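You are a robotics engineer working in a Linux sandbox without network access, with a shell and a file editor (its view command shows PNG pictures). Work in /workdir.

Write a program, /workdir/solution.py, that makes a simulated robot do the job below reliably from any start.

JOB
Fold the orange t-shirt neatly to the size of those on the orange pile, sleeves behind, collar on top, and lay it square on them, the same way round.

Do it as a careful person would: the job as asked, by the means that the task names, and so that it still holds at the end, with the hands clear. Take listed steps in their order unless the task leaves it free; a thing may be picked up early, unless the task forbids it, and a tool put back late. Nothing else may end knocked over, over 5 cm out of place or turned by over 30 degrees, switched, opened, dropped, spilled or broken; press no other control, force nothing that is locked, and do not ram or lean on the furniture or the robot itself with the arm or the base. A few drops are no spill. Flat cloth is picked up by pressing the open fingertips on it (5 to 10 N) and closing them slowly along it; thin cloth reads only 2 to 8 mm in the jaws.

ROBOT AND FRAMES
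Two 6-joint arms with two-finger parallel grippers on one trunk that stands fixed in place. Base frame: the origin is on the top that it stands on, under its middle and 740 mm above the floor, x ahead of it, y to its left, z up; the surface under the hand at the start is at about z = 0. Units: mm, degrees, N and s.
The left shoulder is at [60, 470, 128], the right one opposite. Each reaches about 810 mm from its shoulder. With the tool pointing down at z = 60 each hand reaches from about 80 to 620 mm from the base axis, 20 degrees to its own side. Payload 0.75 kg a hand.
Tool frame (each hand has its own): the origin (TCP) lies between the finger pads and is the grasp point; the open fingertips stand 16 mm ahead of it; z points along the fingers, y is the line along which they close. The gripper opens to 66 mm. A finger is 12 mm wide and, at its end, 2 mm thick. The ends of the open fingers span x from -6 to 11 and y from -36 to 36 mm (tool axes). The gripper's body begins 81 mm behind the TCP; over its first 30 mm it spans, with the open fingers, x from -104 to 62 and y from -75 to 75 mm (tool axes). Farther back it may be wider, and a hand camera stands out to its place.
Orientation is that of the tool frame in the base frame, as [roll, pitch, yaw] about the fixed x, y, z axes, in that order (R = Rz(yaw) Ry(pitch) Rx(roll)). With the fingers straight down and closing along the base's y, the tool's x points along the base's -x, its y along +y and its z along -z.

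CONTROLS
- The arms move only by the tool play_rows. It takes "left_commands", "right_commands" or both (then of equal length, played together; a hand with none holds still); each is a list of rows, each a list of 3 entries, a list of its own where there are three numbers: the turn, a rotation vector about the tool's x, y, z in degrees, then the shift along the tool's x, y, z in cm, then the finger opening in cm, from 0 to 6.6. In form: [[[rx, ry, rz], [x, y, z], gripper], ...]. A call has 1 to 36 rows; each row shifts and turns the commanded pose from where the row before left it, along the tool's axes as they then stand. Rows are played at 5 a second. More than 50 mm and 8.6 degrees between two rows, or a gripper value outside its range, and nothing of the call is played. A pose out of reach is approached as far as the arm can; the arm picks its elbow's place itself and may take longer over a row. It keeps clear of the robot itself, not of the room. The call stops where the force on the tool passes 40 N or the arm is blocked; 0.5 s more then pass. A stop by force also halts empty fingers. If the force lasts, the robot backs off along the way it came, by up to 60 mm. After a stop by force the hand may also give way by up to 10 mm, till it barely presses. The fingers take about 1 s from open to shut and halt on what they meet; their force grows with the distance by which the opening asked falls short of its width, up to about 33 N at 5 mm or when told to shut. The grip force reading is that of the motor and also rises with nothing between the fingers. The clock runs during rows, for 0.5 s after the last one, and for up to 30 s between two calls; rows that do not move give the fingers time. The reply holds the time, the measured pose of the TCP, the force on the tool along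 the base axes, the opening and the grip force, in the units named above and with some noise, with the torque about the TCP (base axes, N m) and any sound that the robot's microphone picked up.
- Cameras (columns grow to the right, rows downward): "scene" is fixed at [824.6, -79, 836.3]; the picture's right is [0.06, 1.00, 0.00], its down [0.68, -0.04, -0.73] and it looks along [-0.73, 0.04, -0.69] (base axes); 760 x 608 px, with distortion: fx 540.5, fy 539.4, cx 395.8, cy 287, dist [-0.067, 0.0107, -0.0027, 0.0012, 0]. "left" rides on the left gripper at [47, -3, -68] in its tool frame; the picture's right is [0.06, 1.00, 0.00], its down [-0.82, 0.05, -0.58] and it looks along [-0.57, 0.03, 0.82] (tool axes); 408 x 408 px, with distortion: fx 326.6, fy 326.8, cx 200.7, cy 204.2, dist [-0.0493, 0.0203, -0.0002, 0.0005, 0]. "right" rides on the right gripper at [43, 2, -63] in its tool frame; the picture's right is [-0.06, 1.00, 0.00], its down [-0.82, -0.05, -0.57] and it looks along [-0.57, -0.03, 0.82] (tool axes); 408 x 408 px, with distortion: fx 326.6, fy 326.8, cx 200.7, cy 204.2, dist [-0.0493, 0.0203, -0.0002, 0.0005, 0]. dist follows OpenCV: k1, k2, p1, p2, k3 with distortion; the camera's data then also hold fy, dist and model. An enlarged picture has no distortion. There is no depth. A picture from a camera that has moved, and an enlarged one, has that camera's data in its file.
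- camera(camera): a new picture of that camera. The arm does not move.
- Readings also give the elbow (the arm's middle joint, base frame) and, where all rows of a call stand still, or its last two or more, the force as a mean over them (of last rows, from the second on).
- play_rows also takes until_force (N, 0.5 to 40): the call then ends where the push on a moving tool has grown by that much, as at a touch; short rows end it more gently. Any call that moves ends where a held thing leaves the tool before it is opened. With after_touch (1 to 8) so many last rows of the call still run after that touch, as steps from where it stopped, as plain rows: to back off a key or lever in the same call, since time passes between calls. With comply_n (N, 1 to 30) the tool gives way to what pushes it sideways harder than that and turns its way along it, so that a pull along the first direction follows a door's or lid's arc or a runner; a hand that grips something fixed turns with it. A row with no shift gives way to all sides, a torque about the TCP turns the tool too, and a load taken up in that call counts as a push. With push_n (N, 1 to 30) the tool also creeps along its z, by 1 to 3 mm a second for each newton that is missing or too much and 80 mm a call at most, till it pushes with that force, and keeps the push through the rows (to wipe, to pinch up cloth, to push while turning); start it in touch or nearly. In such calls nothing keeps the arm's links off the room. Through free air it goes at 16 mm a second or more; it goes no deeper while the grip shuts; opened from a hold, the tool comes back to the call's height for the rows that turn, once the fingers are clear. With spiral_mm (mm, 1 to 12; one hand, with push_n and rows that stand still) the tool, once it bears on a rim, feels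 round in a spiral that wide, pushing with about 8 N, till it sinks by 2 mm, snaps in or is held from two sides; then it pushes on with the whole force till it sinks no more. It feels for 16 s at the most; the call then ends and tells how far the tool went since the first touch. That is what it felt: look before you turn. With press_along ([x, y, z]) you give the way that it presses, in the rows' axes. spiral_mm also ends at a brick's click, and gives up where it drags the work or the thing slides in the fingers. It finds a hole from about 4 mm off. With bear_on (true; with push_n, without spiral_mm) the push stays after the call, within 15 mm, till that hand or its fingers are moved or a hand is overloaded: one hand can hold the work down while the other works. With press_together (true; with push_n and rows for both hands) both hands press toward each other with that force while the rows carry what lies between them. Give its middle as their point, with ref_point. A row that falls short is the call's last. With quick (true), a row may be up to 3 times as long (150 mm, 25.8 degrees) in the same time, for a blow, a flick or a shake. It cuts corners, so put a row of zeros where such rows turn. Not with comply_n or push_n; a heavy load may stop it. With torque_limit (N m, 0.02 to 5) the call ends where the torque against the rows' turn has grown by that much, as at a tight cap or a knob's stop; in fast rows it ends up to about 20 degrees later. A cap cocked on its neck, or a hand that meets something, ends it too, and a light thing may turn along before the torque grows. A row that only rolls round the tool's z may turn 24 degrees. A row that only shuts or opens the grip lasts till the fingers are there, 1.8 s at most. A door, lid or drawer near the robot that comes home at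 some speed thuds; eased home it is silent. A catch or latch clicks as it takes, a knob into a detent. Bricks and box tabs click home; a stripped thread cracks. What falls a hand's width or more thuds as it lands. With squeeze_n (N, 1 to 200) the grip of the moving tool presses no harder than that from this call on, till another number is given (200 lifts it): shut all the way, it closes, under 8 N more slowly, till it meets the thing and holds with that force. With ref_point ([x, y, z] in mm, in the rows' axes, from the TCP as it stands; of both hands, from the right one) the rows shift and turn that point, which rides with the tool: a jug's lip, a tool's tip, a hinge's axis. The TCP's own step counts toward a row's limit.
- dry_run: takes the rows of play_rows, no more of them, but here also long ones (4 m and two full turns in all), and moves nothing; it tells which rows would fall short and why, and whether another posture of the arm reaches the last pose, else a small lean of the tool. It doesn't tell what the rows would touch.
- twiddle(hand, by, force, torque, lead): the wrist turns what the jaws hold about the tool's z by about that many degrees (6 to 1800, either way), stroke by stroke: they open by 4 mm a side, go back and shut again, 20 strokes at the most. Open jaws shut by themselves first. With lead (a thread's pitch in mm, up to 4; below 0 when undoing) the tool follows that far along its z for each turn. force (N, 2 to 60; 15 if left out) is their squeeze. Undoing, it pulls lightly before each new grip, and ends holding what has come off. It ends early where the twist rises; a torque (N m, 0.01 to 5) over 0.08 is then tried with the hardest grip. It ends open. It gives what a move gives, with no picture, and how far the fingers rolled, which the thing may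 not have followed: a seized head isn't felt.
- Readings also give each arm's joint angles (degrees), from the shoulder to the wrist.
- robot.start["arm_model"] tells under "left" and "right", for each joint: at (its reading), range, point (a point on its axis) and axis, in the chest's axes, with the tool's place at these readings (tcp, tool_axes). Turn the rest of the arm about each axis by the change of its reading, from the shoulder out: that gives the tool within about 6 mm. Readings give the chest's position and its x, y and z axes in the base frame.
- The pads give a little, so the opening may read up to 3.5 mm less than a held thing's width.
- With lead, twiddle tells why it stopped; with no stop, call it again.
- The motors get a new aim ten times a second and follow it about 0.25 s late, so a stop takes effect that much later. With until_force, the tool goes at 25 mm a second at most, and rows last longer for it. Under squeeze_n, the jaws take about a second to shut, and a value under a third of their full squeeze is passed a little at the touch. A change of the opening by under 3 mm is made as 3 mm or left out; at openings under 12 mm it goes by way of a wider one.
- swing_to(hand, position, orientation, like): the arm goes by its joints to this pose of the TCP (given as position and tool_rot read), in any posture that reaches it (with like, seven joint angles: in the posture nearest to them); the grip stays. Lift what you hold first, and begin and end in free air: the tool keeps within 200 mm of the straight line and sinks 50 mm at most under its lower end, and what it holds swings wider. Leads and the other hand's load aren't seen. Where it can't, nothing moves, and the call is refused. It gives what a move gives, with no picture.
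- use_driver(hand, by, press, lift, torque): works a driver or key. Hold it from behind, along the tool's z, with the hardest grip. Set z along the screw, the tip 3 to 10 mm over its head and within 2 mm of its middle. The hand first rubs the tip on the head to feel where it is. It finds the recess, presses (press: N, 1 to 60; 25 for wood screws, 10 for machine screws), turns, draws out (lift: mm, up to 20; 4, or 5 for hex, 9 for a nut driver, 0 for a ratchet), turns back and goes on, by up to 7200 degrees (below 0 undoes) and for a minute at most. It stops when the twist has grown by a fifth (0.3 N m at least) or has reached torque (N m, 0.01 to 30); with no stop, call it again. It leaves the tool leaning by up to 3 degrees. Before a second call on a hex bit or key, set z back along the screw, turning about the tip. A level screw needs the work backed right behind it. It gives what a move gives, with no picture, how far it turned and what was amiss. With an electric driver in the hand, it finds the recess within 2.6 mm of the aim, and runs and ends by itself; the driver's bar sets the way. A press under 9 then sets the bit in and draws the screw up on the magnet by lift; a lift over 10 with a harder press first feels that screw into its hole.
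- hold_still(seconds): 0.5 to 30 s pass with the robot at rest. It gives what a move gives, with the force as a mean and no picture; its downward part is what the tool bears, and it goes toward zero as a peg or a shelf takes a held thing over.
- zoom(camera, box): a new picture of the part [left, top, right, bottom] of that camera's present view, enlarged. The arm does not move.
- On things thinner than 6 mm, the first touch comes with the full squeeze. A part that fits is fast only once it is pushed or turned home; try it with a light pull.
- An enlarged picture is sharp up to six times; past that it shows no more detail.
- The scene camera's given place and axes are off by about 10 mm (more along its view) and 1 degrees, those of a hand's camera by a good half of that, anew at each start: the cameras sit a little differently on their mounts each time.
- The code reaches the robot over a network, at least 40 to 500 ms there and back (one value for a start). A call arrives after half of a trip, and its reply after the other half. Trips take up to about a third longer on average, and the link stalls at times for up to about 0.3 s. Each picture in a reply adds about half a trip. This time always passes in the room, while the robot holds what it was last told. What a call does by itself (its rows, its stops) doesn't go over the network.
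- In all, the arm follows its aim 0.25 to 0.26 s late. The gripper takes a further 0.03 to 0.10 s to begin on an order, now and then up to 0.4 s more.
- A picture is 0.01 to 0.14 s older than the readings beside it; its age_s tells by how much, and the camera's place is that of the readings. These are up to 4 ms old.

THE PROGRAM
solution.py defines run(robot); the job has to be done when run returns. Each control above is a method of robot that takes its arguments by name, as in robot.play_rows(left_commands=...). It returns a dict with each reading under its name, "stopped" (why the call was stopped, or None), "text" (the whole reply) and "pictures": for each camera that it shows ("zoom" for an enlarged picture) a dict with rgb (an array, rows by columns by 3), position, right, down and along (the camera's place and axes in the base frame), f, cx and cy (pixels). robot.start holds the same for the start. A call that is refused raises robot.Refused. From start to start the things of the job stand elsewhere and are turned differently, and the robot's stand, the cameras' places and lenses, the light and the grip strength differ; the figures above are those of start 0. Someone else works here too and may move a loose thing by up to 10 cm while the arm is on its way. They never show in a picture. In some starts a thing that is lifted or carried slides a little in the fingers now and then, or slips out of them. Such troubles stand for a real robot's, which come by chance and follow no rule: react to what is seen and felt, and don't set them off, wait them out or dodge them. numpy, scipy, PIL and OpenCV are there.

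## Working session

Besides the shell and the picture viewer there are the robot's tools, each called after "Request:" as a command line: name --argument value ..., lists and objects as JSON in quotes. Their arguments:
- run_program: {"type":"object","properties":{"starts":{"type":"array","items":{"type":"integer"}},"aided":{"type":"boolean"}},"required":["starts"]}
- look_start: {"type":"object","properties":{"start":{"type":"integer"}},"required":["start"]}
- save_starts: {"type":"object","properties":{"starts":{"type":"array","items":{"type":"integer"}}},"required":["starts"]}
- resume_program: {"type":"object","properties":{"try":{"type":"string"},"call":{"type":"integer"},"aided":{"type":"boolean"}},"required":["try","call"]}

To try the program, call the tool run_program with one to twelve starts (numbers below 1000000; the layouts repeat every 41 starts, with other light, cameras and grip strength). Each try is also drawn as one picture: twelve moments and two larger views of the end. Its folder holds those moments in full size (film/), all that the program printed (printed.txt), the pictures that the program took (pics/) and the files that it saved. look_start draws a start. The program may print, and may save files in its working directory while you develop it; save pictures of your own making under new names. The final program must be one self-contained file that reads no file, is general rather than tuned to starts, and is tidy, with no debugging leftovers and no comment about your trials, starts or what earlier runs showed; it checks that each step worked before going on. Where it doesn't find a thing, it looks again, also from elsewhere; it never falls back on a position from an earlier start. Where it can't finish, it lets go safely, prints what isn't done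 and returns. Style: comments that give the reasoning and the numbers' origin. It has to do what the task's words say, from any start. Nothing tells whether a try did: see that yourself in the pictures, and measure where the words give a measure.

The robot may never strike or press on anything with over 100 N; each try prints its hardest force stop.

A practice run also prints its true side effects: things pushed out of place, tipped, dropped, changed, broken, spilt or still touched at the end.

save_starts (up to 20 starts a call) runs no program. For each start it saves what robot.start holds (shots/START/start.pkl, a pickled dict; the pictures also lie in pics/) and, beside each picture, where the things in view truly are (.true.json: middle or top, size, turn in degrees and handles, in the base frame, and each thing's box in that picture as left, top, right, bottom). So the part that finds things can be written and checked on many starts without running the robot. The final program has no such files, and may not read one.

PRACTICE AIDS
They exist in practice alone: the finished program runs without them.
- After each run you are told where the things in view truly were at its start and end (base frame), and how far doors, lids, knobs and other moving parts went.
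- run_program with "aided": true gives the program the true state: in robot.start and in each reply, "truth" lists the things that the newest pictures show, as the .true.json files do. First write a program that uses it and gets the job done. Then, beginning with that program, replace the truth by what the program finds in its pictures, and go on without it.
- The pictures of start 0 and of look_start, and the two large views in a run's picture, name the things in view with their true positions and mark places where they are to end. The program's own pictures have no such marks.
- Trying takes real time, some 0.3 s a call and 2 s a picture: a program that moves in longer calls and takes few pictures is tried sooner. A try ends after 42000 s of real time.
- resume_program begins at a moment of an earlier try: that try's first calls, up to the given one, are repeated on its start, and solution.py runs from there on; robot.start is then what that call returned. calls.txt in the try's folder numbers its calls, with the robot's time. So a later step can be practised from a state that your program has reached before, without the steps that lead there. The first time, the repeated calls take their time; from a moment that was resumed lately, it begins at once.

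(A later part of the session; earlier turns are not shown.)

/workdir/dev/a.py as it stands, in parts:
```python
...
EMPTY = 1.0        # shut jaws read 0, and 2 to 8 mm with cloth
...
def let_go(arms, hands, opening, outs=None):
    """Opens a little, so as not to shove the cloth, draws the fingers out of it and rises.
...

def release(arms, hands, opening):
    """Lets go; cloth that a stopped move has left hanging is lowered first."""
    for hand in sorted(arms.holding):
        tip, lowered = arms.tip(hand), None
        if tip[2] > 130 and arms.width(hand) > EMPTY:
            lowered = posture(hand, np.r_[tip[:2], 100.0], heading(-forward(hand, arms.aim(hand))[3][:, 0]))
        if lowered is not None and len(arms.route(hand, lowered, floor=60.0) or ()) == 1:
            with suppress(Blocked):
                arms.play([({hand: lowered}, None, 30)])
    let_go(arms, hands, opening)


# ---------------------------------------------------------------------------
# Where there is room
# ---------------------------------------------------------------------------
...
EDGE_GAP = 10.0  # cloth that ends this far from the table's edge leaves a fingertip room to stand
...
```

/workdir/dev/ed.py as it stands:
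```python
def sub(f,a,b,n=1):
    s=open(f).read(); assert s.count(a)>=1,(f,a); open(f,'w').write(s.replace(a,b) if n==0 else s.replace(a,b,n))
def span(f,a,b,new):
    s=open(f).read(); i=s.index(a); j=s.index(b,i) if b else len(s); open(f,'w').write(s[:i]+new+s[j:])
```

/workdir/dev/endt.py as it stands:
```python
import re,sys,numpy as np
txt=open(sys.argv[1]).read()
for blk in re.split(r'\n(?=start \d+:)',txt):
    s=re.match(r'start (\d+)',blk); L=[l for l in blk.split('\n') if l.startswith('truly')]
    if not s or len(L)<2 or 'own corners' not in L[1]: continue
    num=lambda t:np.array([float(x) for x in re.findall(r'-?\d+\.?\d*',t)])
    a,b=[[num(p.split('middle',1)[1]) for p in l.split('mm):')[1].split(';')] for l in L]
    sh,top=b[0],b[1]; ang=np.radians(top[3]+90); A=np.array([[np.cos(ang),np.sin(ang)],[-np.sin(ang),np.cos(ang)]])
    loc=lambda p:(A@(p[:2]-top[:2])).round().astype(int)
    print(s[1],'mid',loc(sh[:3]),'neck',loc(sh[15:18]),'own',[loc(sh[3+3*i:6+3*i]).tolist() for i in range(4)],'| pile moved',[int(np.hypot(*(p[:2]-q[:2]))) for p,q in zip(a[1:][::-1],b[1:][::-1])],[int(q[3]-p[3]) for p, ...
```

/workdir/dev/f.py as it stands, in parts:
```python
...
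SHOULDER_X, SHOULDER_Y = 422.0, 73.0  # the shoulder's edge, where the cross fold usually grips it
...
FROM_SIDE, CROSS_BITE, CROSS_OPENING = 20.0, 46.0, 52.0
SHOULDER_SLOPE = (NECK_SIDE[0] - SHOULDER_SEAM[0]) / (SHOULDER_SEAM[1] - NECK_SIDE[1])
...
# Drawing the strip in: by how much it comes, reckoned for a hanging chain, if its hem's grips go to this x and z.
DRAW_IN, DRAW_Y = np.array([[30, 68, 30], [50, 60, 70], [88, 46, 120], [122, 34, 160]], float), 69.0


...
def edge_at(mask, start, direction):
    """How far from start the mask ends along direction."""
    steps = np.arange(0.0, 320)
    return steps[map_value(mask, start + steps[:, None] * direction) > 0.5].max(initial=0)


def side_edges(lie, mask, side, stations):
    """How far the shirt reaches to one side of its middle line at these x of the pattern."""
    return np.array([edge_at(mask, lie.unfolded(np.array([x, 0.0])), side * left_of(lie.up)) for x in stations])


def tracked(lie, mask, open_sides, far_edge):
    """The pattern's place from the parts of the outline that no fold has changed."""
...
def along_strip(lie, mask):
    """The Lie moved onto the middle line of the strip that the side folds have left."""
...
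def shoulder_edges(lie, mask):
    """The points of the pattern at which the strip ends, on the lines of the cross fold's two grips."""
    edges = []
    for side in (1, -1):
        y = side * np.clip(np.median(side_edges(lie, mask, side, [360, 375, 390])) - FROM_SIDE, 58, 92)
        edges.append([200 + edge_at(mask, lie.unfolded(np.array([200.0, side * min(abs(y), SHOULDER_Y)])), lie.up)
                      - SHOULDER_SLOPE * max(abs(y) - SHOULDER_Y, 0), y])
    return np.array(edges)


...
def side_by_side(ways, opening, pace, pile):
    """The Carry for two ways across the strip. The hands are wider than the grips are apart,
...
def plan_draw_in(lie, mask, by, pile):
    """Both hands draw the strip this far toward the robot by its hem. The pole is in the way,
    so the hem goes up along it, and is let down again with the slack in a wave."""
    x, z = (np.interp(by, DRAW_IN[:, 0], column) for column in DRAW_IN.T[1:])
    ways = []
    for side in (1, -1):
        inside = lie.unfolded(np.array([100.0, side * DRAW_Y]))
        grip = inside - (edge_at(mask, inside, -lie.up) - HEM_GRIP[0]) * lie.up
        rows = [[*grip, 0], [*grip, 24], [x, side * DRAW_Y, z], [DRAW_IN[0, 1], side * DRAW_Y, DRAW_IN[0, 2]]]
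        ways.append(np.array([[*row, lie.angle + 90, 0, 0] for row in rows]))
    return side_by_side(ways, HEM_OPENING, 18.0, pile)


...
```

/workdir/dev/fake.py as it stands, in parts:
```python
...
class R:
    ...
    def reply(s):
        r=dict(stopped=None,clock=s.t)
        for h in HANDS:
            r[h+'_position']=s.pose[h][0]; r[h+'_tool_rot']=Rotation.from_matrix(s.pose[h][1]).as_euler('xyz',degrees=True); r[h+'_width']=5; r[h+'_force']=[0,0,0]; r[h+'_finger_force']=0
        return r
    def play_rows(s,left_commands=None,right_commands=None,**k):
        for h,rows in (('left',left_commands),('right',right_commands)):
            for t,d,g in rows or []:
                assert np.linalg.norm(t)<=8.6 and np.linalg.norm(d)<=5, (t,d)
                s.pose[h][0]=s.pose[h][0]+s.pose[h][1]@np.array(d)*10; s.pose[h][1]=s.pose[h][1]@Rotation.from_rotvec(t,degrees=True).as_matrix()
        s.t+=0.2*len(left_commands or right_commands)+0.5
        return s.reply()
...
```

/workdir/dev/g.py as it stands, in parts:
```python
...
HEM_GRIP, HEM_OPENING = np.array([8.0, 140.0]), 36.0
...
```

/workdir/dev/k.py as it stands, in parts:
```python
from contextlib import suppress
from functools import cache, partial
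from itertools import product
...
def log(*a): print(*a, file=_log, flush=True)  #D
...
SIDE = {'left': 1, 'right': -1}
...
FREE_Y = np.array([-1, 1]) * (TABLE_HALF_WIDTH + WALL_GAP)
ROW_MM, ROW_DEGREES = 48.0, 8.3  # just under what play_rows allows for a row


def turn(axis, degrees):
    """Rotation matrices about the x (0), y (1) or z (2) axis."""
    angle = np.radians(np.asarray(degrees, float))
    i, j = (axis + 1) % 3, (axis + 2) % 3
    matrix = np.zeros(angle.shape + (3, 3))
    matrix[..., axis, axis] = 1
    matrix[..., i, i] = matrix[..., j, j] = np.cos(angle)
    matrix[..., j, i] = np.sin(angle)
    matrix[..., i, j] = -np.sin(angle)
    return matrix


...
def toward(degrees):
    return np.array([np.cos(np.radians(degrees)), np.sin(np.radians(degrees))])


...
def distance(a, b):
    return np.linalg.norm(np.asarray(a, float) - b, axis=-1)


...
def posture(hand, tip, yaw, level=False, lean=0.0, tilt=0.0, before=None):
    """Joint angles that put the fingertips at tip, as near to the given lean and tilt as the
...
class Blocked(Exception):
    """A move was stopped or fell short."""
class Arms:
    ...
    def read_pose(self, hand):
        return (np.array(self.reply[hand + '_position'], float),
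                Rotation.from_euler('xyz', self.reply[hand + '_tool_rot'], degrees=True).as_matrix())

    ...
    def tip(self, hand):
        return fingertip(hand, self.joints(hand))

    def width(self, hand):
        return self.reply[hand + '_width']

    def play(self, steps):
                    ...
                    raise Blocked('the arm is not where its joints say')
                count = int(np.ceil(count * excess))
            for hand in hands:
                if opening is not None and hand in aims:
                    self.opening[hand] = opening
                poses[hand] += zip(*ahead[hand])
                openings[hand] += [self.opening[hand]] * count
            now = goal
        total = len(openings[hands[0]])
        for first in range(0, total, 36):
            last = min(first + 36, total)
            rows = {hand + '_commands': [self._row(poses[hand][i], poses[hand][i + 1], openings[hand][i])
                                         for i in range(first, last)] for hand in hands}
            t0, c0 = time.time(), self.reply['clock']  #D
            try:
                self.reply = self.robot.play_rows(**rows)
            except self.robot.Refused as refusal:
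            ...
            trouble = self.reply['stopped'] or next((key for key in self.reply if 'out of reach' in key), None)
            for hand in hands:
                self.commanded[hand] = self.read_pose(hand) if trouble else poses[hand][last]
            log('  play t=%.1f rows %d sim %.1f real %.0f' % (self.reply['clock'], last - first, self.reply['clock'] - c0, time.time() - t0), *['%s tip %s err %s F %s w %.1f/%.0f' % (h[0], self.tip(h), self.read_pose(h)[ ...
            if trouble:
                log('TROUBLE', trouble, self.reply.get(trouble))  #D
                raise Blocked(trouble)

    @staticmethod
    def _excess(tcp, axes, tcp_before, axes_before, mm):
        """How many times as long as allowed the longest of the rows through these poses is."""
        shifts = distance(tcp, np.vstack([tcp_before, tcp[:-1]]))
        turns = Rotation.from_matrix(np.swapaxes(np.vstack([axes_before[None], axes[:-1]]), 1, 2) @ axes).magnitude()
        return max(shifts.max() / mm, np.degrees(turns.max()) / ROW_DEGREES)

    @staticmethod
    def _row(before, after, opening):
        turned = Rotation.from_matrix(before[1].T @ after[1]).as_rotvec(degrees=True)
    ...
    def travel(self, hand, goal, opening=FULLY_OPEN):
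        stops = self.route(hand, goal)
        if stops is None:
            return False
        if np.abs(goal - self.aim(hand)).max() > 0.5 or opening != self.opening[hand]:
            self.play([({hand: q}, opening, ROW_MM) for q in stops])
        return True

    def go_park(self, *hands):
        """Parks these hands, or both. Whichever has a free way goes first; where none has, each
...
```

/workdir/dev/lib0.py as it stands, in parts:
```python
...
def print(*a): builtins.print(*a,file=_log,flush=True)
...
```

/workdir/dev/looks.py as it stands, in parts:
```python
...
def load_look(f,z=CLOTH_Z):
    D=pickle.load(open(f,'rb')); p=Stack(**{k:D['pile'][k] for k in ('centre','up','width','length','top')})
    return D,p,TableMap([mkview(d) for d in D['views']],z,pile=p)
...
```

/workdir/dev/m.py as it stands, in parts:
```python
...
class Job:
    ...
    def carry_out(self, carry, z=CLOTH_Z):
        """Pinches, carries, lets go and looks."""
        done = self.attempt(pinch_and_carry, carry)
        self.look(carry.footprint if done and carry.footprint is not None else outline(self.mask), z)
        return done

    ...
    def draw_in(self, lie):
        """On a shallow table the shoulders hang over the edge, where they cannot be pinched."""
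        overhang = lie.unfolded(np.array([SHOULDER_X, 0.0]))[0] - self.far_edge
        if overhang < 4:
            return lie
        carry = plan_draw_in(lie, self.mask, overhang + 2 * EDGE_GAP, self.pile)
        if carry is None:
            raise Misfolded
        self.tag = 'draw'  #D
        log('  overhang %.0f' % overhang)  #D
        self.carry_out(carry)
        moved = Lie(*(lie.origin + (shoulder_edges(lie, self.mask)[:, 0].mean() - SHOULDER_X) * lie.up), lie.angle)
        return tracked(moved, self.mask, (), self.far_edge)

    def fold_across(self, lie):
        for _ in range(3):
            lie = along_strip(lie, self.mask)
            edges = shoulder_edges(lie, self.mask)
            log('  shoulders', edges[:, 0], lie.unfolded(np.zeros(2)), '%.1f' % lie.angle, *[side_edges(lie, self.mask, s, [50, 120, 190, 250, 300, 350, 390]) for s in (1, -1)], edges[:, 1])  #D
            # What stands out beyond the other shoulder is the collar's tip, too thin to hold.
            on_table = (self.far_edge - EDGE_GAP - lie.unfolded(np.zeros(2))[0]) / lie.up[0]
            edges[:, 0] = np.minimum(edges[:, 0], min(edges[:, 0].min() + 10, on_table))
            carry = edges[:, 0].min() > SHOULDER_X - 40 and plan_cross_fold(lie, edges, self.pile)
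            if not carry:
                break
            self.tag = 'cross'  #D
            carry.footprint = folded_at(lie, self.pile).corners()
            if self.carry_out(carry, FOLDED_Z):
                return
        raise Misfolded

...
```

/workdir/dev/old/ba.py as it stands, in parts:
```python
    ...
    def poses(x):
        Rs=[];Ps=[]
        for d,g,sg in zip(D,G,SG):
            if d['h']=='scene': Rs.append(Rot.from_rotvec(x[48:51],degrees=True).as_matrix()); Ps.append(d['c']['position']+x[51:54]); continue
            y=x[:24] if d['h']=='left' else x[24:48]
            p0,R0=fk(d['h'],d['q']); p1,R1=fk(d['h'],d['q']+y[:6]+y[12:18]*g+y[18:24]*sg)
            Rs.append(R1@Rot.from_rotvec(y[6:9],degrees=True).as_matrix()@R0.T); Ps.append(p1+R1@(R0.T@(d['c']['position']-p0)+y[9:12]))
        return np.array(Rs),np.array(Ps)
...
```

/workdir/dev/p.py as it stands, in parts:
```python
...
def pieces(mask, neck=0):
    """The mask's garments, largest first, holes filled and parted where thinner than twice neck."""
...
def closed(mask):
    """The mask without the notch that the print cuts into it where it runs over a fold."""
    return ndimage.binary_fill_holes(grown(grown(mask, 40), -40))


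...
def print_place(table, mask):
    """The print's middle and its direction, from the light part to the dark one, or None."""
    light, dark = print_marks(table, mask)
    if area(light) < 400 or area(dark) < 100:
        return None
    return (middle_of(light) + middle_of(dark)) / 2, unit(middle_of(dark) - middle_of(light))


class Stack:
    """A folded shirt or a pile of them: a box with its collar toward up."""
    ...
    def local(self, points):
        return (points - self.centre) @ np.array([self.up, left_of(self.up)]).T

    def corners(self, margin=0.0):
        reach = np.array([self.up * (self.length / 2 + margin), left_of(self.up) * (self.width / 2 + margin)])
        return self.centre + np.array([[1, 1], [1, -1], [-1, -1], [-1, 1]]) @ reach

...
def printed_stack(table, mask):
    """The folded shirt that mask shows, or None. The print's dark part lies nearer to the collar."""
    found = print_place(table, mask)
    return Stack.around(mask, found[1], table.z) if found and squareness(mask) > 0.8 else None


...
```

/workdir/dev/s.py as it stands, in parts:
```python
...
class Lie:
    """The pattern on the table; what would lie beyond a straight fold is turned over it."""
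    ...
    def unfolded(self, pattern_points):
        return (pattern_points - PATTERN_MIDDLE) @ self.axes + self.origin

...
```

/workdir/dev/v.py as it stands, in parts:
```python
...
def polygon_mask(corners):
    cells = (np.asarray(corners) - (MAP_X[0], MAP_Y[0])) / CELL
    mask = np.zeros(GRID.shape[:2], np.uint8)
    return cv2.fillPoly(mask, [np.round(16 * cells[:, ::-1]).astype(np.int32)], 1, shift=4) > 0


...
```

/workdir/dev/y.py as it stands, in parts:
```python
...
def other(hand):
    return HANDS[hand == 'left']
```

View /tmp/a.png

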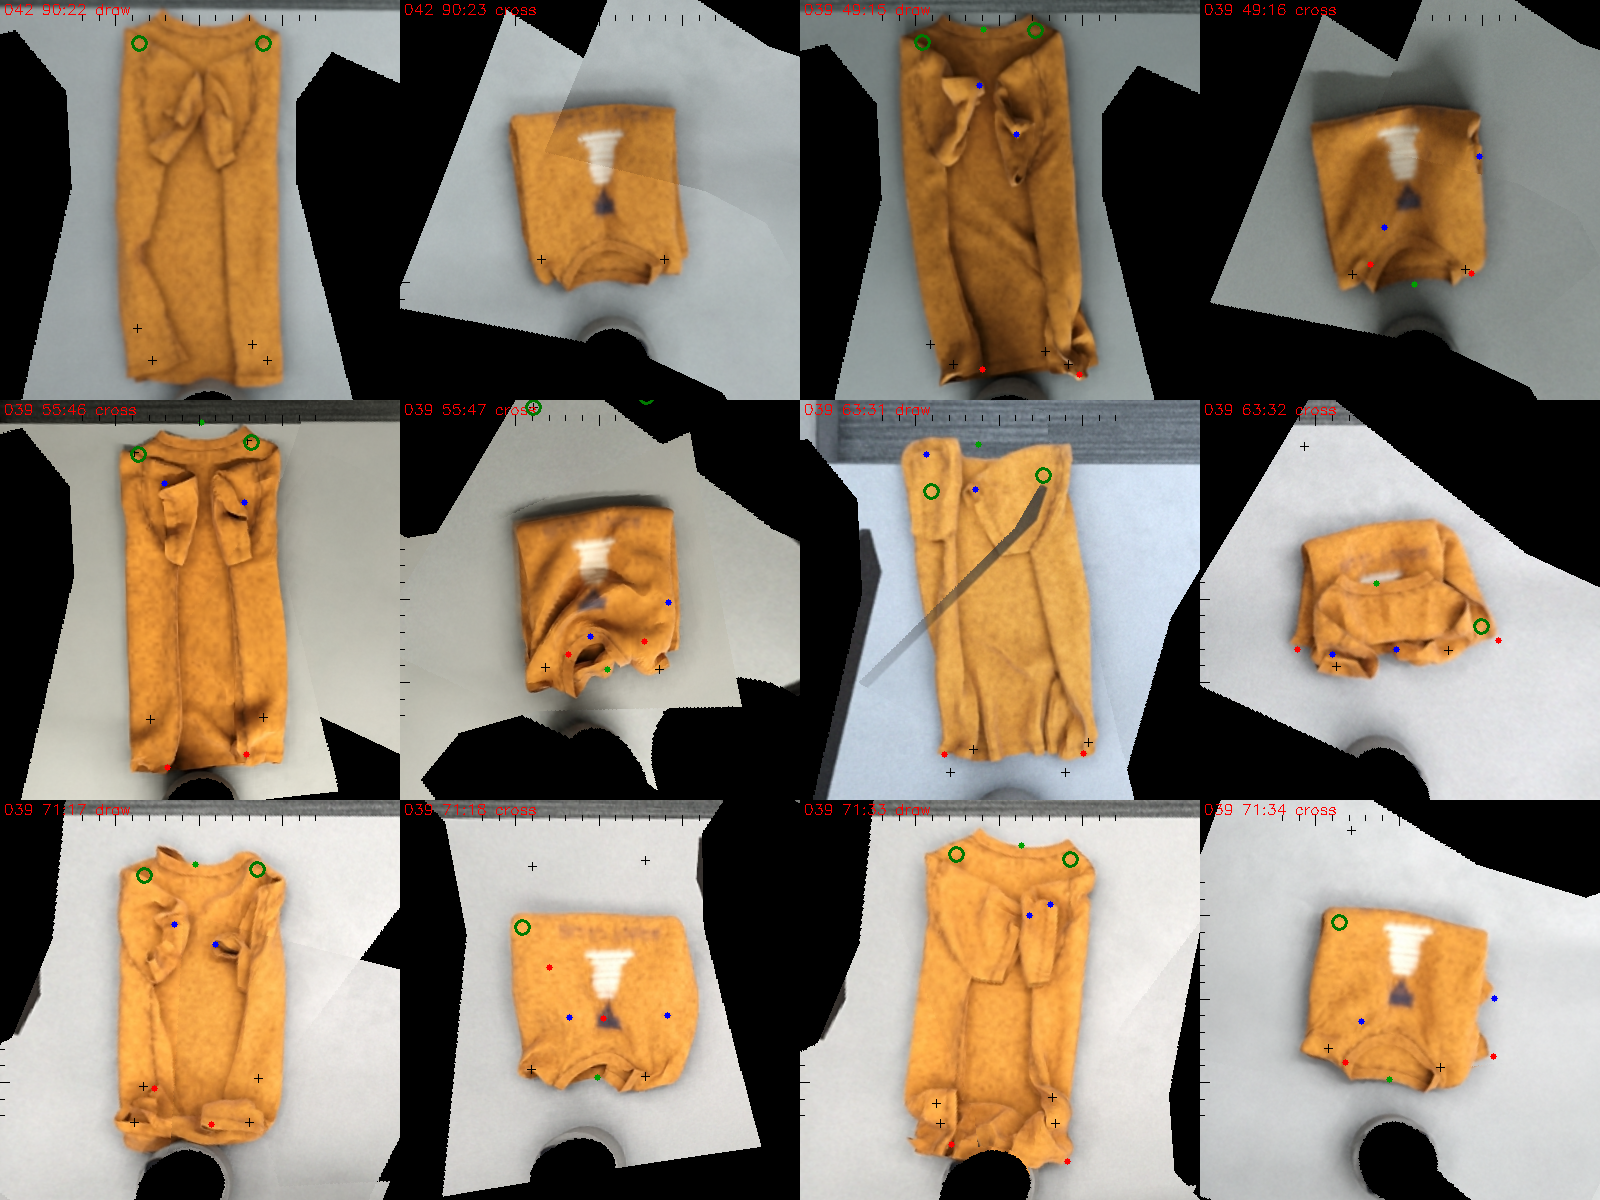

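```bash
cd /workdir/dev; export OMP_NUM_THREADS=1; for r in 039_start63 039_start71 039_start55 039_start49 042_start90 042_start104; do echo $r; grep -A14 "^CARRY draw" ../runs/$r/log.txt | grep -v "play t" | cut -c1-200; grep "overhang\|shoulders" ../runs/$r/log.txt | cut -c1-150; grep -m1 "^pile" ../runs/$r/log.txt; done; cat > /tmp/t.py <<'EOF'
import os
os.environ['MODS']='k.py v.py c.py y.py p.py s.py a.py g.py f.py u.py w.py m.py'
exec(open('/workdir/dev/d.py').read())
FREE_Y[:]=[-620,650]
P=Stack(np.array([320,420.]),toward(180),181,226,42.)
for y in (50,55,60,65,69):
  for by in (40,110,125):
    x, z = (np.interp(by, DRAW_IN[:, 0], column) for column in DRAW_IN.T[1:])
    o=[]
    for gy,off in ((y,0),(y,-15),(45,0),(45,-15)):
      ways=[np.array([[*r,90,0,0] for r in [[110,off+s*gy,0],[110,off+s*gy,24],[x,s*y,z],[68,s*y,30]]],float) for s in (1,-1)]
      c=side_by_side(ways,36,18,P); o.append(c and (round(c.strain,2),abs(next(iter(c.ways.values()))[0,4])))
    print(y,by,o)
EOF
python /tmp/t.py
```

```text
039_start63
CARRY draw 0.08 {'left': (array([95.5, 41.9,  0. , 99.9]), array([68. , 69. , 30. , 99.9])), 'right': (array([103.5, -96.8,   0. ,  99.9]), array([ 68. , -69. ,  30. ,  99.9]))}
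BLOCKED no cloth in the fingers
  overhang 90
  shoulders [439. 411.] [ 41.9 -28.5] 8.2 [58. 95. 91. 96. 97. 96. 96.] [ 82.  86.  96.  99.  96.  93. 103.]
pile [266.7 108.8 165.9] 186 x 219 edge 440.0 [array([264., 105., 168.]), array([267., 115., 165.])]
039_start71
CARRY draw 0.06 {'left': (array([111.2,  58.5,   0. ,  90. ]), array([68., 69., 30., 90.])), 'right': (array([121.1, -79.5,   0. ,  90. ]), array([ 68., -69.,  30.,  90.]))}
pinched [('left', array([114.3,  54.6,   6. ]), array([111.2,  58.5,   0. ]), 1.8), ('right', array([123.6, -78.5,   4.4]), array([121.1, -79.5,  -0. ]), 3.0)]
--
CARRY draw 0.06 {'left': (array([91.1, 74.4,  0. , 84.3]), array([68. , 69. , 30. , 84.3])), 'right': (array([ 99.2, -65.1,   0. ,  84.3]), array([ 68. , -69. ,  30. ,  84.3]))}
pinched [('left', array([94.9, 72. ,  5.8]), array([91.1, 74.4,  0. ]), 3.6), ('right', array([100.9, -62.6,   3.9]), array([ 99.2, -65.1,   0. ]), 3.6)]
  overhang 97
  shoulders [423. 430.] [-42.8  -9. ] -0.2 [  0. 100. 100.  98.  96.  99.  97.] [  0.  91.  98. 101. 100.  92. 100.]
  overhang 81
  shoulders [421. 433.] [-19.2  24.8] -6.1 [ 81. 100.  98.  97.  95.  99. 103.] [95. 97. 98. 99. 98. 97. 98.]
pile [ 249.5  283.4 -152.8] 181 x 221 edge 438.0 [array([ 246.,  280., -152.]), array([ 244.,  291., -154.])]
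039_start55
CARRY draw 0.05 {'left': (array([95.8, 72. ,  0. , 91.6]), array([68. , 69. , 30. , 91.6])), 'right': (array([ 95.7, -66.1,   0. ,  91.6]), array([ 68. , -69. ,  30. ,  91.6]))}
pinched [('left', array([99.4, 68.4,  5.9]), array([95.8, 72. ,  0. ]), 2.1), ('right', array([ 99.3, -62.7,   5.8]), array([ 95.7, -66.1,   0. ]), 3.0)]
  overhang 40
  shoulders [424. 430.] [ 28.6 -12.7] 3.4 [100.  98.  98.  94.  91.  91.  92.] [93. 99. 97. 93. 94. 93. 97.]
  shoulders [420. 429.] [ 28.6 -12.4] 2.7 [99. 97. 96. 95. 93. 95. 97.] [ 88.  96.  97.  92.  92.  94. 102.]
pile [238.4 220.5 175.4] 182 x 222 edge 480.0 [array([243., 215., 177.]), array([245., 226., 174.])]
039_start49
CARRY draw 0.39 {'left': (array([91.6, 96.4,  0. , 89.9]), array([68. , 69. , 30. , 89.9])), 'right': (array([ 83.4, -41.6,   0. ,  89.9]), array([ 68. , -69. ,  30. ,  89.9]))}
pinched [('left', array([91.4, 96. ,  2.8]), array([91.6, 96.4, -0. ]), 2.5), ('right', array([ 91.1, -41.7,   8.8]), array([ 83.4, -41.6,  -0. ]), 3.1)]
LOOK 15 draw 1 t 833.9 23:26 [([273.0, 20.0, 8.0], 45.0, 0.55)]
  overhang 23
  shoulders [426. 430.] [50.2  6.2] 4.5 [ 83.  94.  98. 101. 101.  99.  96.] [105.  98.  98. 101. 100. 100.  99.]
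pile [ 317.1  409.7 -169.5] 180 x 221 edge 492.0 [array([ 309.,  410., -168.]), array([ 307.,  412., -171.])]
042_start90
CARRY draw 0.05 {'left': (array([106.4,  86.5,   0. ,  89.5]), array([68. , 69. , 30. , 89.5])), 'right': (array([ 87.3, -51.4,   0. ,  89.5]), array([ 68. , -69. ,  30. ,  89.5]))}
pinched [('left', array([109. ,  82.2,   7.7]), array([106.4,  86.5,   0. ]), 3.2), ('right', array([ 91.4, -50.5,   5.9]), array([ 87.3, -51.4,  -0. ]), 3.7)]
LOOK 22 draw 1 t 1100.4 06:38 []
  overhang 23
  shoulders [421.  421.6] [47.3 12.8] 0.1 [90. 95. 99. 97. 95. 93. 90.] [97. 94. 94. 94. 94. 96. 98.] [ 71. -78.]
pile [ 318.3  409.4 -167.8] 177 x 221 edge 494.0 []
042_start104
CARRY draw 0.06 {'left': (array([111.4,  48.8,   0. ,  91.6]), array([68. , 69. , 30. , 91.6])), 'right': (array([120.4, -89. ,   0. ,  91.6]), array([ 68. , -69. ,  30. ,  91.6]))}
BLOCKED no cloth in the fingers
--
CARRY draw 0.07 {'left': (array([94.2, 51.7,  0. , 95. ]), array([68., 69., 30., 95.])), 'right': (array([106.2, -85.8,   0. ,  95. ]), array([ 68., -69.,  30.,  95.]))}
pinched [('left', array([100.5,  47.9,   5.4]), array([94.2, 51.7,  0. ]), 2.5), ('right', array([109.1, -84.6,   4.6]), array([106.2, -85.8,  -0. ]), 2.3)]
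LOOK 28 draw 1 t 1199.2 06:52 []
  overhang 92
  shoulders [422. 420.] [ 47.7 -12.8] 0.6 [70. 84. 85. 87. 78. 86. 84.] [62. 83. 90. 88. 86. 83. 84.] [ 65. -63.]
  overhang 86
  shoulders [419.1 416. ] [-19.   -6.3] 3.0 [ 0. 89. 85. 82. 77. 93. 99.] [ 0. 88. 84. 83. 84. 88. 94.] [ 79. -72.]
pile [269.5 103.8 166.2] 180 x 224 edge 440.0 []
50 40 [None, None, None, None]
50 110 [None, None, None, None]
50 125 [None, None, None, None]
55 40 [(np.float64(0.73), np.float64(46.0)), (np.float64(0.73), np.float64(46.0)), (np.float64(0.73), np.float64(46.0)), (np.float64(0.68), np.float64(46.0))]
55 110 [None, None, None, None]
55 125 [None, None, None, None]
60 40 [(np.float64(0.26), np.float64(30.0)), (np.float64(0.26), np.float64(30.0)), (np.float64(0.26), np.float64(30.0)), (np.float64(0.26), np.float64(30.0))]
60 110 [(np.float64(0.43), np.float64(38.0)), (np.float64(0.43), np.float64(38.0)), (np.float64(0.43), np.float64(38.0)), (np.float64(0.43), np.float64(38.0))]
60 125 [(np.float64(0.43), np.float64(38.0)), (np.float64(0.43), np.float64(38.0)), (np.float64(0.43), np.float64(38.0)), (np.float64(0.43), np.float64(38.0))]
65 40 [(np.float64(0.06), np.float64(30.0)), (np.float64(0.06), np.float64(30.0)), (np.float64(0.26), np.float64(30.0)), (np.float64(0.14), np.float64(30.0))]
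65 110 [(np.float64(0.06), np.float64(30.0)), (np.float64(0.06), np.float64(30.0)), (np.float64(0.43), np.float64(38.0)), (np.float64(0.27), np.float64(38.0))]
65 125 [(np.float64(0.23), np.float64(38.0)), (np.float64(0.23), np.float64(38.0)), (np.float64(0.43), np.float64(38.0)), (np.float64(0.28), np.float64(38.0))]
69 40 [(np.float64(0.06), np.float64(30.0)), (np.float64(0.06), np.float64(30.0)), (np.float64(0.26), np.float64(30.0)), (np.float64(0.14), np.float64(30.0))]
69 110 [(np.float64(0.06), np.float64(30.0)), (np.float64(0.06), np.float64(30.0)), (np.float64(0.43), np.float64(38.0)), (np.float64(0.27), np.float64(38.0))]
69 125 [(np.float64(0.06), np.float64(30.0)), (np.float64(0.06), np.float64(30.0)), (np.float64(0.43), np.float64(38.0)), (np.float64(0.28), np.float64(38.0))]
```

```bash
cd /workdir/dev; export OMP_NUM_THREADS=1; grep "shoulders\|  folded\|LAID" ../runs/042_*/log.txt | cut -c9-190; cat > /tmp/e1.py <<'EOF'
from ed import *
span('f.py','''    x, z = (np.interp(by, DRAW_IN''','''    return side_by_side(ways, HEM_OPENING''','''    x, z = (np.interp(by, DRAW_IN[:, 0], column) for column in DRAW_IN.T[1:])
    grips = []
    for side in (1, -1):
        y = np.clip(side_edges(lie, mask, side, [20, 35]).min() - FROM_SIDE, 42, DRAW_Y[1])
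        inside = lie.unfolded(np.array([100.0, side * y]))
        grips.append(inside - (edge_at(mask, inside, -lie.up) - HEM_GRIP[0]) * lie.up)
    y = np.clip(distance(*grips) / 2, *DRAW_Y)
    ways = []
    for side, grip in zip((1, -1), grips):
        rows = [[*grip, 0], [*grip, 24], [x, side * y, z], [DRAW_IN[0, 1], side * y, DRAW_IN[0, 2]]]
        ways.append(np.array([[*row, lie.angle + 90, 0, 0] for row in rows]))
''')
sub('f.py','''DRAW_IN, DRAW_Y = np.array([[30, 68, 30], [50, 60, 70], [88, 46, 120], [122, 34, 160]], float), 69.0
''','''DRAW_IN = np.array([[30, 68, 30], [50, 60, 70], [88, 46, 120], [122, 34, 160]], float)
DRAW_Y = (61.0, 69.0)  # the fingertips then stand this far to each side of the pole
''')
span('m.py','''        overhang = lie.unfolded(np.array([SHOULDER_X''','''    def fold_across''','''        overhang = lie.unfolded(np.array([SHOULDER_X, 0.0]))[0] - self.far_edge
        if overhang < 4:
            return lie
        for spare in EDGE_GAP * np.array([2, 2, 3, 4]):
            carry = plan_draw_in(lie, self.mask, overhang + spare, self.pile)
            if carry is None:
                break
            self.tag = 'draw'  #D
            log('  overhang %.0f' % overhang)  #D
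            self.carry_out(carry)
            end = shoulder_edges(lie, self.mask).mean(0)
            if lie.unfolded(end)[0] - self.far_edge < 4:
                return tracked(Lie(*(lie.origin + (end[0] - SHOULDER_X) * lie.up), lie.angle), self.mask, (), self.far_edge)
            lie = along_strip(lie, self.mask)
        raise Misfolded

''')
span('a.py','def release(arms','\n\n# -----','''def release(arms, hands, opening):
    """Lets go. Cloth that a stopped move has left hanging might fall off the table, so one hand
    first takes it to the front of the robot and lowers it there."""
    hanging = [hand for hand in sorted(arms.holding) if arms.width(hand) > EMPTY and arms.tip(hand)[2] > 180]
    if hanging:
        keeper = max(hanging, key=arms.width)
        hands = [keeper]
        let_go(arms, [other(keeper)], opening)
        arms.go_park(other(keeper))
        for z in (380.0, 100.0):
            with suppress(Blocked):
                arms.travel(keeper, posture(keeper, np.array([220.0, 70 * SIDE[keeper], z]), -65.0 * SIDE[keeper]), 0.0)
    let_go(arms, hands, opening)
''')
span('k.py','''        total = len(openings[hands[0]])''','''    @staticmethod
    def _excess''','''        first = 0
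        while first < len(openings[hands[0]]):
            first += self._play_some({hand: poses[hand][first:first + MOST_ROWS + 1] for hand in hands},
                                     {hand: openings[hand][first:] for hand in hands})

    def _play_some(self, poses, openings):
        """One call that goes through these poses. Returns how many of its rows were played."""
        rows = {hand + '_commands': list(map(self._row, poses[hand], poses[hand][1:], openings[hand])) for hand in poses}
        t0, c0 = time.time(), self.reply['clock']  #D
        try:
            self.reply = self.robot.play_rows(**rows)
        except self.robot.Refused as refusal:
            raise Blocked(str(refusal)) from refusal
        shortfalls = SHORTFALL.findall(self.reply['text'])
        played = min([len(each) for each in rows.values()] + [int(row) for _, row, *_ in shortfalls])
        # A stretched arm that falls a little short has done no harm, so the move goes on.
        astray = list(poses) if self.reply['stopped'] else [
            hand for hand, _, why, mm, degrees in shortfalls if 'stretched' not in why or float(mm) > 15 or float(degrees) > 2]
        for hand in poses:
            self.commanded[hand] = self.read_pose(hand) if hand in astray else poses[hand][played]
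        log('  play t=%.1f rows %d sim %.1f real %.0f' % (self.reply['clock'], played, self.reply['clock'] - c0, time.time() - t0), *['%s tip %s err %s F %s w %.1f/%.0f' % (h[0], self.tip(h), self.read_pose(h)[0] - poses[h][played][0], np.array(self.reply[h + '_force']), self.width(h), self.reply[h + '_finger_force']) for h in poses])  #D
        if astray or 'out of reach' in self.reply['text']: log('TROUBLE', astray, self.reply['stopped'], shortfalls, [l for l in self.reply['text'].splitlines() if 'out of reach' in l])  #D
        if astray:
            raise Blocked(self.reply['stopped'] or 'out of reach')
        return played

''')
sub('k.py','''ROW_MM, ROW_DEGREES = 48.0, 8.3  # just under what play_rows allows for a row
''','''ROW_MM, ROW_DEGREES = 48.0, 8.3  # just under what play_rows allows for a row
MOST_ROWS = 36
SHORTFALL = re.compile(r'(left|right) hand out of reach.*?\\(row (\\d+): (.*?)short by ([\\d.]+) mm and ([\\d.]+) degrees')
''')
sub('k.py','from contextlib import suppress\n','import re\nfrom contextlib import suppress\n')
EOF
PYTHONPATH=. python /tmp/e1.py; grep -h "out of reach" ../runs/*/log.txt | sed 's/[0-9.]\+/N/g' | cut -c1-260 | sort | uniq -c | sort -rn | head -20
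```

```text
042_start104/log.txt:  shoulders [422. 420.] [ 47.7 -12.8] 0.6 [70. 84. 85. 87. 78. 86. 84.] [62. 83. 90. 88. 86. 83. 84.] [ 65. -63.]
042_start104/log.txt:  shoulders [419.1 416. ] [-19.   -6.3] 3.0 [ 0. 89. 85. 82. 77. 93. 99.] [ 0. 88. 84. 83. 84. 88. 94.] [ 79. -72.]
042_start104/log.txt:  folded 214 x 216 sticks 18 square 0.84 flaw 1.49 [215.   15.2 177.8] print [-24.4  20.6]
042_start112/log.txt:  shoulders [429.6 415.6] [-23.6   5.5] -2.2 [ 0. 98. 94. 95. 93. 93. 98.] [  0. 101. 101.  92.  89.  93.  99.] [ 78. -76.]
042_start112/log.txt:  folded 198 x 206 sticks 5 square 0.92 flaw 0.87 [207.2  -4.6 178.2] print [-28.5  -2.5]
042_start112/log.txt:  LAID flaw 0.48 199 x 215 sticks 3 [1.9 1.9] 0.9
042_start52/log.txt:  shoulders [426. 418.] [111.5  -6. ] 2.9 [82. 89. 89. 88. 88. 89. 87.] [85. 89. 86. 85. 88. 90. 90.] [ 68. -71.]
042_start52/log.txt:  folded 177 x 217 sticks 4 square 0.92 flaw 0.51 [ 200.9   -2.7 -174.6] print [-22.7  10.3]
042_start52/log.txt:  LAID flaw 0.40 175 x 210 sticks 2 [ 2.7 -4.1] -3.2
042_start58/log.txt:  shoulders [427. 415.] [117.   -3.3] 3.8 [79. 88. 89. 89. 88. 89. 88.] [87. 83. 84. 84. 87. 93. 93.] [ 69. -73.]
042_start58/log.txt:  folded 172 x 222 sticks 5 square 0.91 flaw 0.70 [ 195.5    8.2 -170.9] print [-28.    1.3]
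042_start58/log.txt:  LAID flaw 0.28 171 x 230 sticks 5 [-1.7  2.1] 2.1
042_start62/log.txt:  shoulders [434. 420.] [108.7 -19.9] 4.2 [79. 88. 89. 86. 87. 85. 82.] [84. 86. 85. 83. 85. 88. 89.] [ 63. -69.]
042_start62/log.txt:  folded 176 x 235 sticks 5 square 0.89 flaw 0.43 [ 187.7  -13.5 -171.4] print [-22.6  -8.7]
042_start62/log.txt:  LAID flaw 0.41 181 x 230 sticks 5 [-0.2 -4.7] -3.3
042_start66/log.txt:  shoulders [434. 408.] [127.8 -30.5] 3.7 [92. 93. 99. 98. 96. 92. 90.] [88. 98. 95. 95. 94. 95. 94.] [ 71. -75.]
042_start66/log.txt:  folded 182 x 229 sticks 6 square 0.89 flaw 0.50 [ 200.6  -24.9 -174.7] print [-25.9 -10. ]
042_start66/log.txt:  LAID flaw 0.34 179 x 231 sticks 4 [-3.1 -7.2] 0.5
042_start74/log.txt:  shoulders [426. 423.] [111.1   3.4] 2.1 [73. 83. 86. 84. 84. 85. 87.] [76. 82. 87. 85. 85. 85. 82.] [ 66. -64.]
042_start74/log.txt:  folded 170 x 212 sticks 4 square 0.95 flaw 0.73 [ 195.9    6.3 -177.9] print [-27.7   7.4]
042_start74/log.txt:  LAID flaw 0.40 171 x 220 sticks 8 [ 2.3 -0.1] 0.1
042_start78/log.txt:  shoulders [428. 424.] [124.4 -13.3] 2.0 [76. 86. 89. 87. 82. 82. 80.] [83. 83. 86. 84. 82. 84. 88.] [ 61. -67.]
042_start78/log.txt:  folded 171 x 222 sticks 3 square 0.91 flaw 0.66 [ 205.3   -5.2 -177. ] print [-25.8   0.9]
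042_start78/log.txt:  LAID flaw 0.48 167 x 212 sticks 3 [ 3.1 -5.4] -2.2
042_start82/log.txt:  shoulders [425.  423.6] [114.7 -20.1] 9.4 [80. 82. 93. 95. 97. 93. 92.] [ 82.  89.  93.  87.  93.  97. 102.] [ 72. -78.]
042_start82/log.txt:  folded 177 x 226 sticks 17 square 0.86 flaw 1.21 [ 199.    -9.4 -171.2] print [-19.7  12.4]
042_start82/log.txt:  shoulders [415.  424.5] [115.7 -18.5] 0.9 [86. 79. 82. 87. 94. 96. 95.] [78. 86. 87. 88. 91. 93. 93.] [ 75. -74.]
042_start82/log.txt:  folded 179 x 219 sticks 5 square 0.92 flaw 0.47 [ 196.   -20.2 -178.9] print [-30.3   8.5]
042_start82/log.txt:  LAID flaw 0.24 179 x 218 sticks 3 [0.9 0.8] -1.9
042_start84/log.txt:  shoulders [423.  415.6] [113.6  -4.8] 3.1 [81. 83. 93. 96. 93. 92. 88.] [81. 84. 90. 90. 92. 95. 99.] [ 71. -78.]
042_start84/log.txt:  folded 183 x 223 sticks 10 square 0.89 flaw 0.72 [ 203.5    2.4 -176.2] print [-20.7   1.2]
042_start84/log.txt:  LAID flaw 0.33 181 x 223 sticks 4 [-4.8 -6.1] 0.4
042_start88/log.txt:  shoulders [428.  410.6] [113.1   3.1] -0.2 [74. 84. 90. 92. 92. 93. 95.] [74. 79. 89. 91. 91. 97. 96.] [ 75. -76.]
042_start88/log.txt:  folded 184 x 222 sticks 6 square 0.88 flaw 0.43 [ 195.2   -0.1 -179.7] print [-24.8  -2.8]
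042_start88/log.txt:  LAID flaw 0.40 185 x 223 sticks 7 [-3.1 -5.2] -0.3
042_start90/log.txt:  shoulders [421.  421.6] [47.3 12.8] 0.1 [90. 95. 99. 97. 95. 93. 90.] [97. 94. 94. 94. 94. 96. 98.] [ 71. -78.]
042_start90/log.txt:  folded 195 x 222 sticks 7 square 0.93 flaw 0.60 [ 201.1   14.7 -172.1] print [-20.3   5.9]
042_start90/log.txt:  LAID flaw 0.49 192 x 224 sticks 8 [ 0.6 -4.1] -0.2
      6 TROUBLE left hand out of reach, approached as far as the arm can row N (row N: the arm would meet the robot's body; short by N mm and N degrees)
      6 BLOCKED right hand out of reach, approached as far as the arm can
      6 BLOCKED left hand out of reach, approached as far as the arm can
      5 TROUBLE right hand out of reach, approached as far as the arm can row N (row N: the arm would meet the other arm; short by N mm and N degrees)
      3 TROUBLE right hand out of reach, approached as far as the arm can row N (row N: the arm is stretched; short by N mm and N degrees)
      3 TROUBLE left hand out of reach, approached as far as the arm can row N (row N: the arm would meet the other arm; short by N mm and N degrees)
      1 TROUBLE left hand out of reach, approached as far as the arm can row N (row N: the arm is stretched; short by N mm and N degrees)
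      1 TROUBLE left hand out of reach, approached as far as the arm can row N (row N: joint N at its end (N is at the shoulder); short by N mm and N degrees)
      1 SEQ after out of reach
      1 OUT clock: N / left_position: [N, N, N] / left_tool_rot: [-N, N, N] / left_force: [-N, -N, N] / left_wrist_torque: [-N, -N, N] / left_width: N / left_finger_force: N / left_joint angles: [N, N, N, N, N, N, N] / left_elbow: [N, N, N] / left hand out of reach, a
```

```bash
cd /workdir/dev; export OMP_NUM_THREADS=1; cat > /tmp/e1.py <<'EOF'
from ed import *
span('k.py','''        shortfalls = SHORTFALL''','''        log('  play t''','''        notes = [str(note) for key, note in self.reply.items() if 'out of reach' in key]
        # A stretched arm that falls a little short has done no harm, so the move goes on from that row.
        slight = [int(found[1]) for found in map(STRETCHED.search, notes) if found and float(found[2]) < 15 and float(found[3]) < 3]
        trouble = self.reply['stopped'] or (len(slight) < len(notes) and 'out of reach')
        played = min(slight + [len(each) for each in rows.values()])
        for hand in poses:
            self.commanded[hand] = self.read_pose(hand) if trouble else poses[hand][played]
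''')
span('k.py','''        if astray or 'out of''','''        return played''','''        if trouble or notes: log('TROUBLE', trouble, notes)  #D
        if trouble:
            raise Blocked(trouble)
''')
span('k.py','SHORTFALL = re','\n\n\ndef turn',"STRETCHED = re.compile(r'row (\\d+): the arm is stretched; short by ([\\d.]+) mm and ([\\d.]+) degrees')")
span('f.py','''        y = side * np.clip(np.median(side_edges(lie, mask, side, [360''','''    return np.array(edges)''','''        chest, *shoulder = side_edges(lie, mask, side, [300, 360, 375, 390])
        y = np.clip(np.median(shoulder) - FROM_SIDE, 58, 92)
        x = 200 + edge_at(mask, lie.unfolded(np.array([200.0, side * min(y, SHOULDER_Y)])), lie.up)
        # Where the strip flares toward the shoulder, the sleeve's flap begins lower.
        edges.append([x - SHOULDER_SLOPE * max(y - SHOULDER_Y, 0) - np.clip(max(shoulder) - chest - 10, 0, 12), side * y])
''')
EOF
PYTHONPATH=. python /tmp/e1.py; python endt.py r042.txt; sed -n 1,200p big.py | head -40;  cat > /tmp/t.py <<'EOF'
import os,glob,re
os.environ['MODS']='k.py v.py c.py y.py p.py s.py a.py g.py f.py u.py w.py m.py'
exec(open('/workdir/dev/big.py').read().split("if __name__=='__main__':\n    # big")[0])
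for d in sorted(glob.glob('/workdir/runs/042_*')):
    for n in re.findall(r'LOOK (\d+) (?:again|cross)',open(d+'/log.txt').read()):
        _,p,T=load_look(f'{d}/look{int(n):02d}.pkl')
        m=closed(pieces(T.orange&~polygon_mask(p.corners(14)))[0]); st=printed_stack(T,m)
        if st:
            c,u=print_place(T,m); print(d[-8:],n,st.local(c),st.local(c+122*u))
EOF
python /tmp/t.py
```

```text
82 mid [-19   4] neck [79  5] own [[74, 19], [36, -68], [15, -39], [-8, 67]] | pile moved [12, 3] [7, 4]
88 mid [-21  -2] neck [ 84 -11] own [[50, 71], [35, -31], [5, -68], [-15, 93]] | pile moved [19, 11] [-3, -2]
66 mid [-17  -8] neck [ 89 -18] own [[62, 30], [38, -84], [9, -45], [10, 59]] | pile moved [29, 21] [-10, -10]
74 mid [-15   3] neck [90 14] own [[75, 55], [67, -2], [28, 18], [-14, 61]] | pile moved [2, 10] [0, -2]
90 mid [-17  -2] neck [89  2] own [[63, 61], [46, -43], [21, -54], [15, 76]] | pile moved [2, 6] [-8, -10]
112 mid [-18  -1] neck [83 -6] own [[-53, 64], [-3, -94], [28, -55], [33, 40]] | pile moved [22, 13] [5, 4]
84 mid [-18  -3] neck [94  0] own [[56, 56], [48, -98], [14, -40], [0, 75]] | pile moved [13, 13] [-5, -8]
52 mid [-8 -2] neck [98 -5] own [[85, 15], [52, -23], [-3, -39], [3, 39]] | pile moved [12, 21] [4, 2]
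58 mid [-10   3] neck [78 -2] own [[76, 30], [55, -7], [2, -3], [-5, 81]] | pile moved [9, 5] [-5, -8]
62 mid [-11 -11] neck [ 71 -22] own [[68, 18], [41, -72], [38, -52], [13, 48]] | pile moved [15] [1]
78 mid [-9 -3] neck [98 -4] own [[79, 29], [53, -23], [14, -34], [13, 66]] | pile moved [7, 10] [1, 0]
exec(open('/workdir/dev/looks.py').read().split("if __name__")[0])
def fine(f,centre=None,half=270,cell=0.7):
    D=pickle.load(open(f,'rb')); vs=[mkview(d) for d in D['views']]; z=D.get('z',CLOTH_Z)
    if D.get('tag')=='pile':
        centre=D['centre']; z=min(z,70.)
        for t in D['truth'] or []:
            if 'folded' in t['name']: centre=np.array(t['centre'][:2])
    if D.get('tag') in ('cross','pat'): z=26.
    if centre is None:
        _,p,T=load_look(f); o=outline(pieces(T.orange&~polygon_mask(p.corners(14)))[0]); centre=(o.min(0)+o.max(0))/2
    P=lifted(plane_grid((-half,half),(-half,half),cell)+centre,z); acc=0; W=1e-9
    for v in vs:
        r=distance(P,v.position); w=((v.sample(v.unhidden().astype(np.float32),P)>0.99)*((v.position[2]-z)/r)**8*(400/r)**2)**3
        acc=acc+w[...,None]*v.sample(v.rgb,P); W=W+w
    im=show(acc/W[...,None])
    q=lambda p:tuple(int(a) for a in (im.shape[0]-1-(np.array(p[:2])-centre+half)/cell)[::-1])
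    for t in D['truth'] or []:
        if 'own_corners' in t:
            for k,c in enumerate(t['own_corners']): cv2.circle(im,q(c),3,(255,0,0) if k<2 else (0,0,255),-1)
            cv2.circle(im,q(t['neck']),3,(0,160,0),-1)
        if 'folded' in t['name']:
            cv2.polylines(im,[np.int32([q(c) for c in Stack(np.array(t['centre'][:2]),toward(t['yaw']+90.),189,229,0).corners()])],True,(0,255,255) if t['centre'][2]>20 else (0,120,120),1)
    if D.get('tag')!='pile':
        for g in D.get('marks',[]): cv2.drawMarker(im,q(g),(0,0,0),cv2.MARKER_CROSS,8)
    for k in range(-7,8): cv2.line(im,q(centre+(20*k,half)),q(centre+(20*k,half-6-6*(k%5==0))),(0,0,0)); cv2.line(im,q(centre+(half,20*k))+np.array([0,16]),q(centre+(half-6-6*(k%5==0),20*k))+np.array([0,16]),(0,0,0))
    cv2.putText(im,f.split('runs/')[1][:-4].replace('_start',' ').replace('/look',':')+' '+str(D.get('tag')),(3,14),0,.5,(255,0,0),1)
    return im
if __name__=='__main__':
    # big.py cell half cols RUN_startS:look ...
    cell,half,cols=float(sys.argv[1]),float(sys.argv[2]),int(sys.argv[3]); ims=[]
    for a in sys.argv[4:]:
        d,ns=a.split(':')
        for n in ns.split(','): ims.append(fine(f'/workdir/runs/{d}/look{int(n):02d}.pkl',None,half,cell))
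    save('/tmp/a.png',tile(ims,cols))
start104 29 [-26.   20.9] [95.5 32.2]
start112 16 [-28.   -2.9] [93.9  3.3]
start112 19 [-25.1  -5.6] [ 96.6 -13.2]
_start52 9 [-23.5  10.4] [98.5 14.1]
_start52 14 [-23.7   6.8] [98.1 14.1]
_start58 12 [-29.2   1.3] [92.6 -4.3]
_start58 15 [-28.5   1.1] [93.3 -5.6]
_start62 9 [-23.2  -8.9] [ 98.8 -11.7]
_start62 13 [-23.   -9.2] [ 99.  -11.4]
_start66 16 [-26.6 -10.6] [95.4 -8. ]
_start66 19 [-29.4 -14.2] [ 92.5 -10.2]
_start74 15 [-28.3   7.4] [93.6 11.6]
_start74 18 [-27.9   4.4] [94.1  4.5]
_start78 12 [-23.5   1.3] [98.3 -5.7]
_start78 15 [-25.1   4.7] [96.8  1.3]
_start82 16 [-20.   12.9] [101.8  19.5]
_start82 26 [-31.    9.3] [90.9 10.4]
_start82 30 [-30.1   9.2] [91.9 10.6]
_start84 10 [-20.9   1.3] [100.7  11.7]
_start84 14 [-20.7   0.9] [100.9  11.1]
_start88 12 [-24.9  -3.9] [97.  -0.1]
_start88 17 [-24.4  -3.7] [97.6 -1.6]
_start90 23 [-19.6   5.6] [102.4   1. ]
_start90 27 [-22.3   8.3] [99.5  2.8]
```

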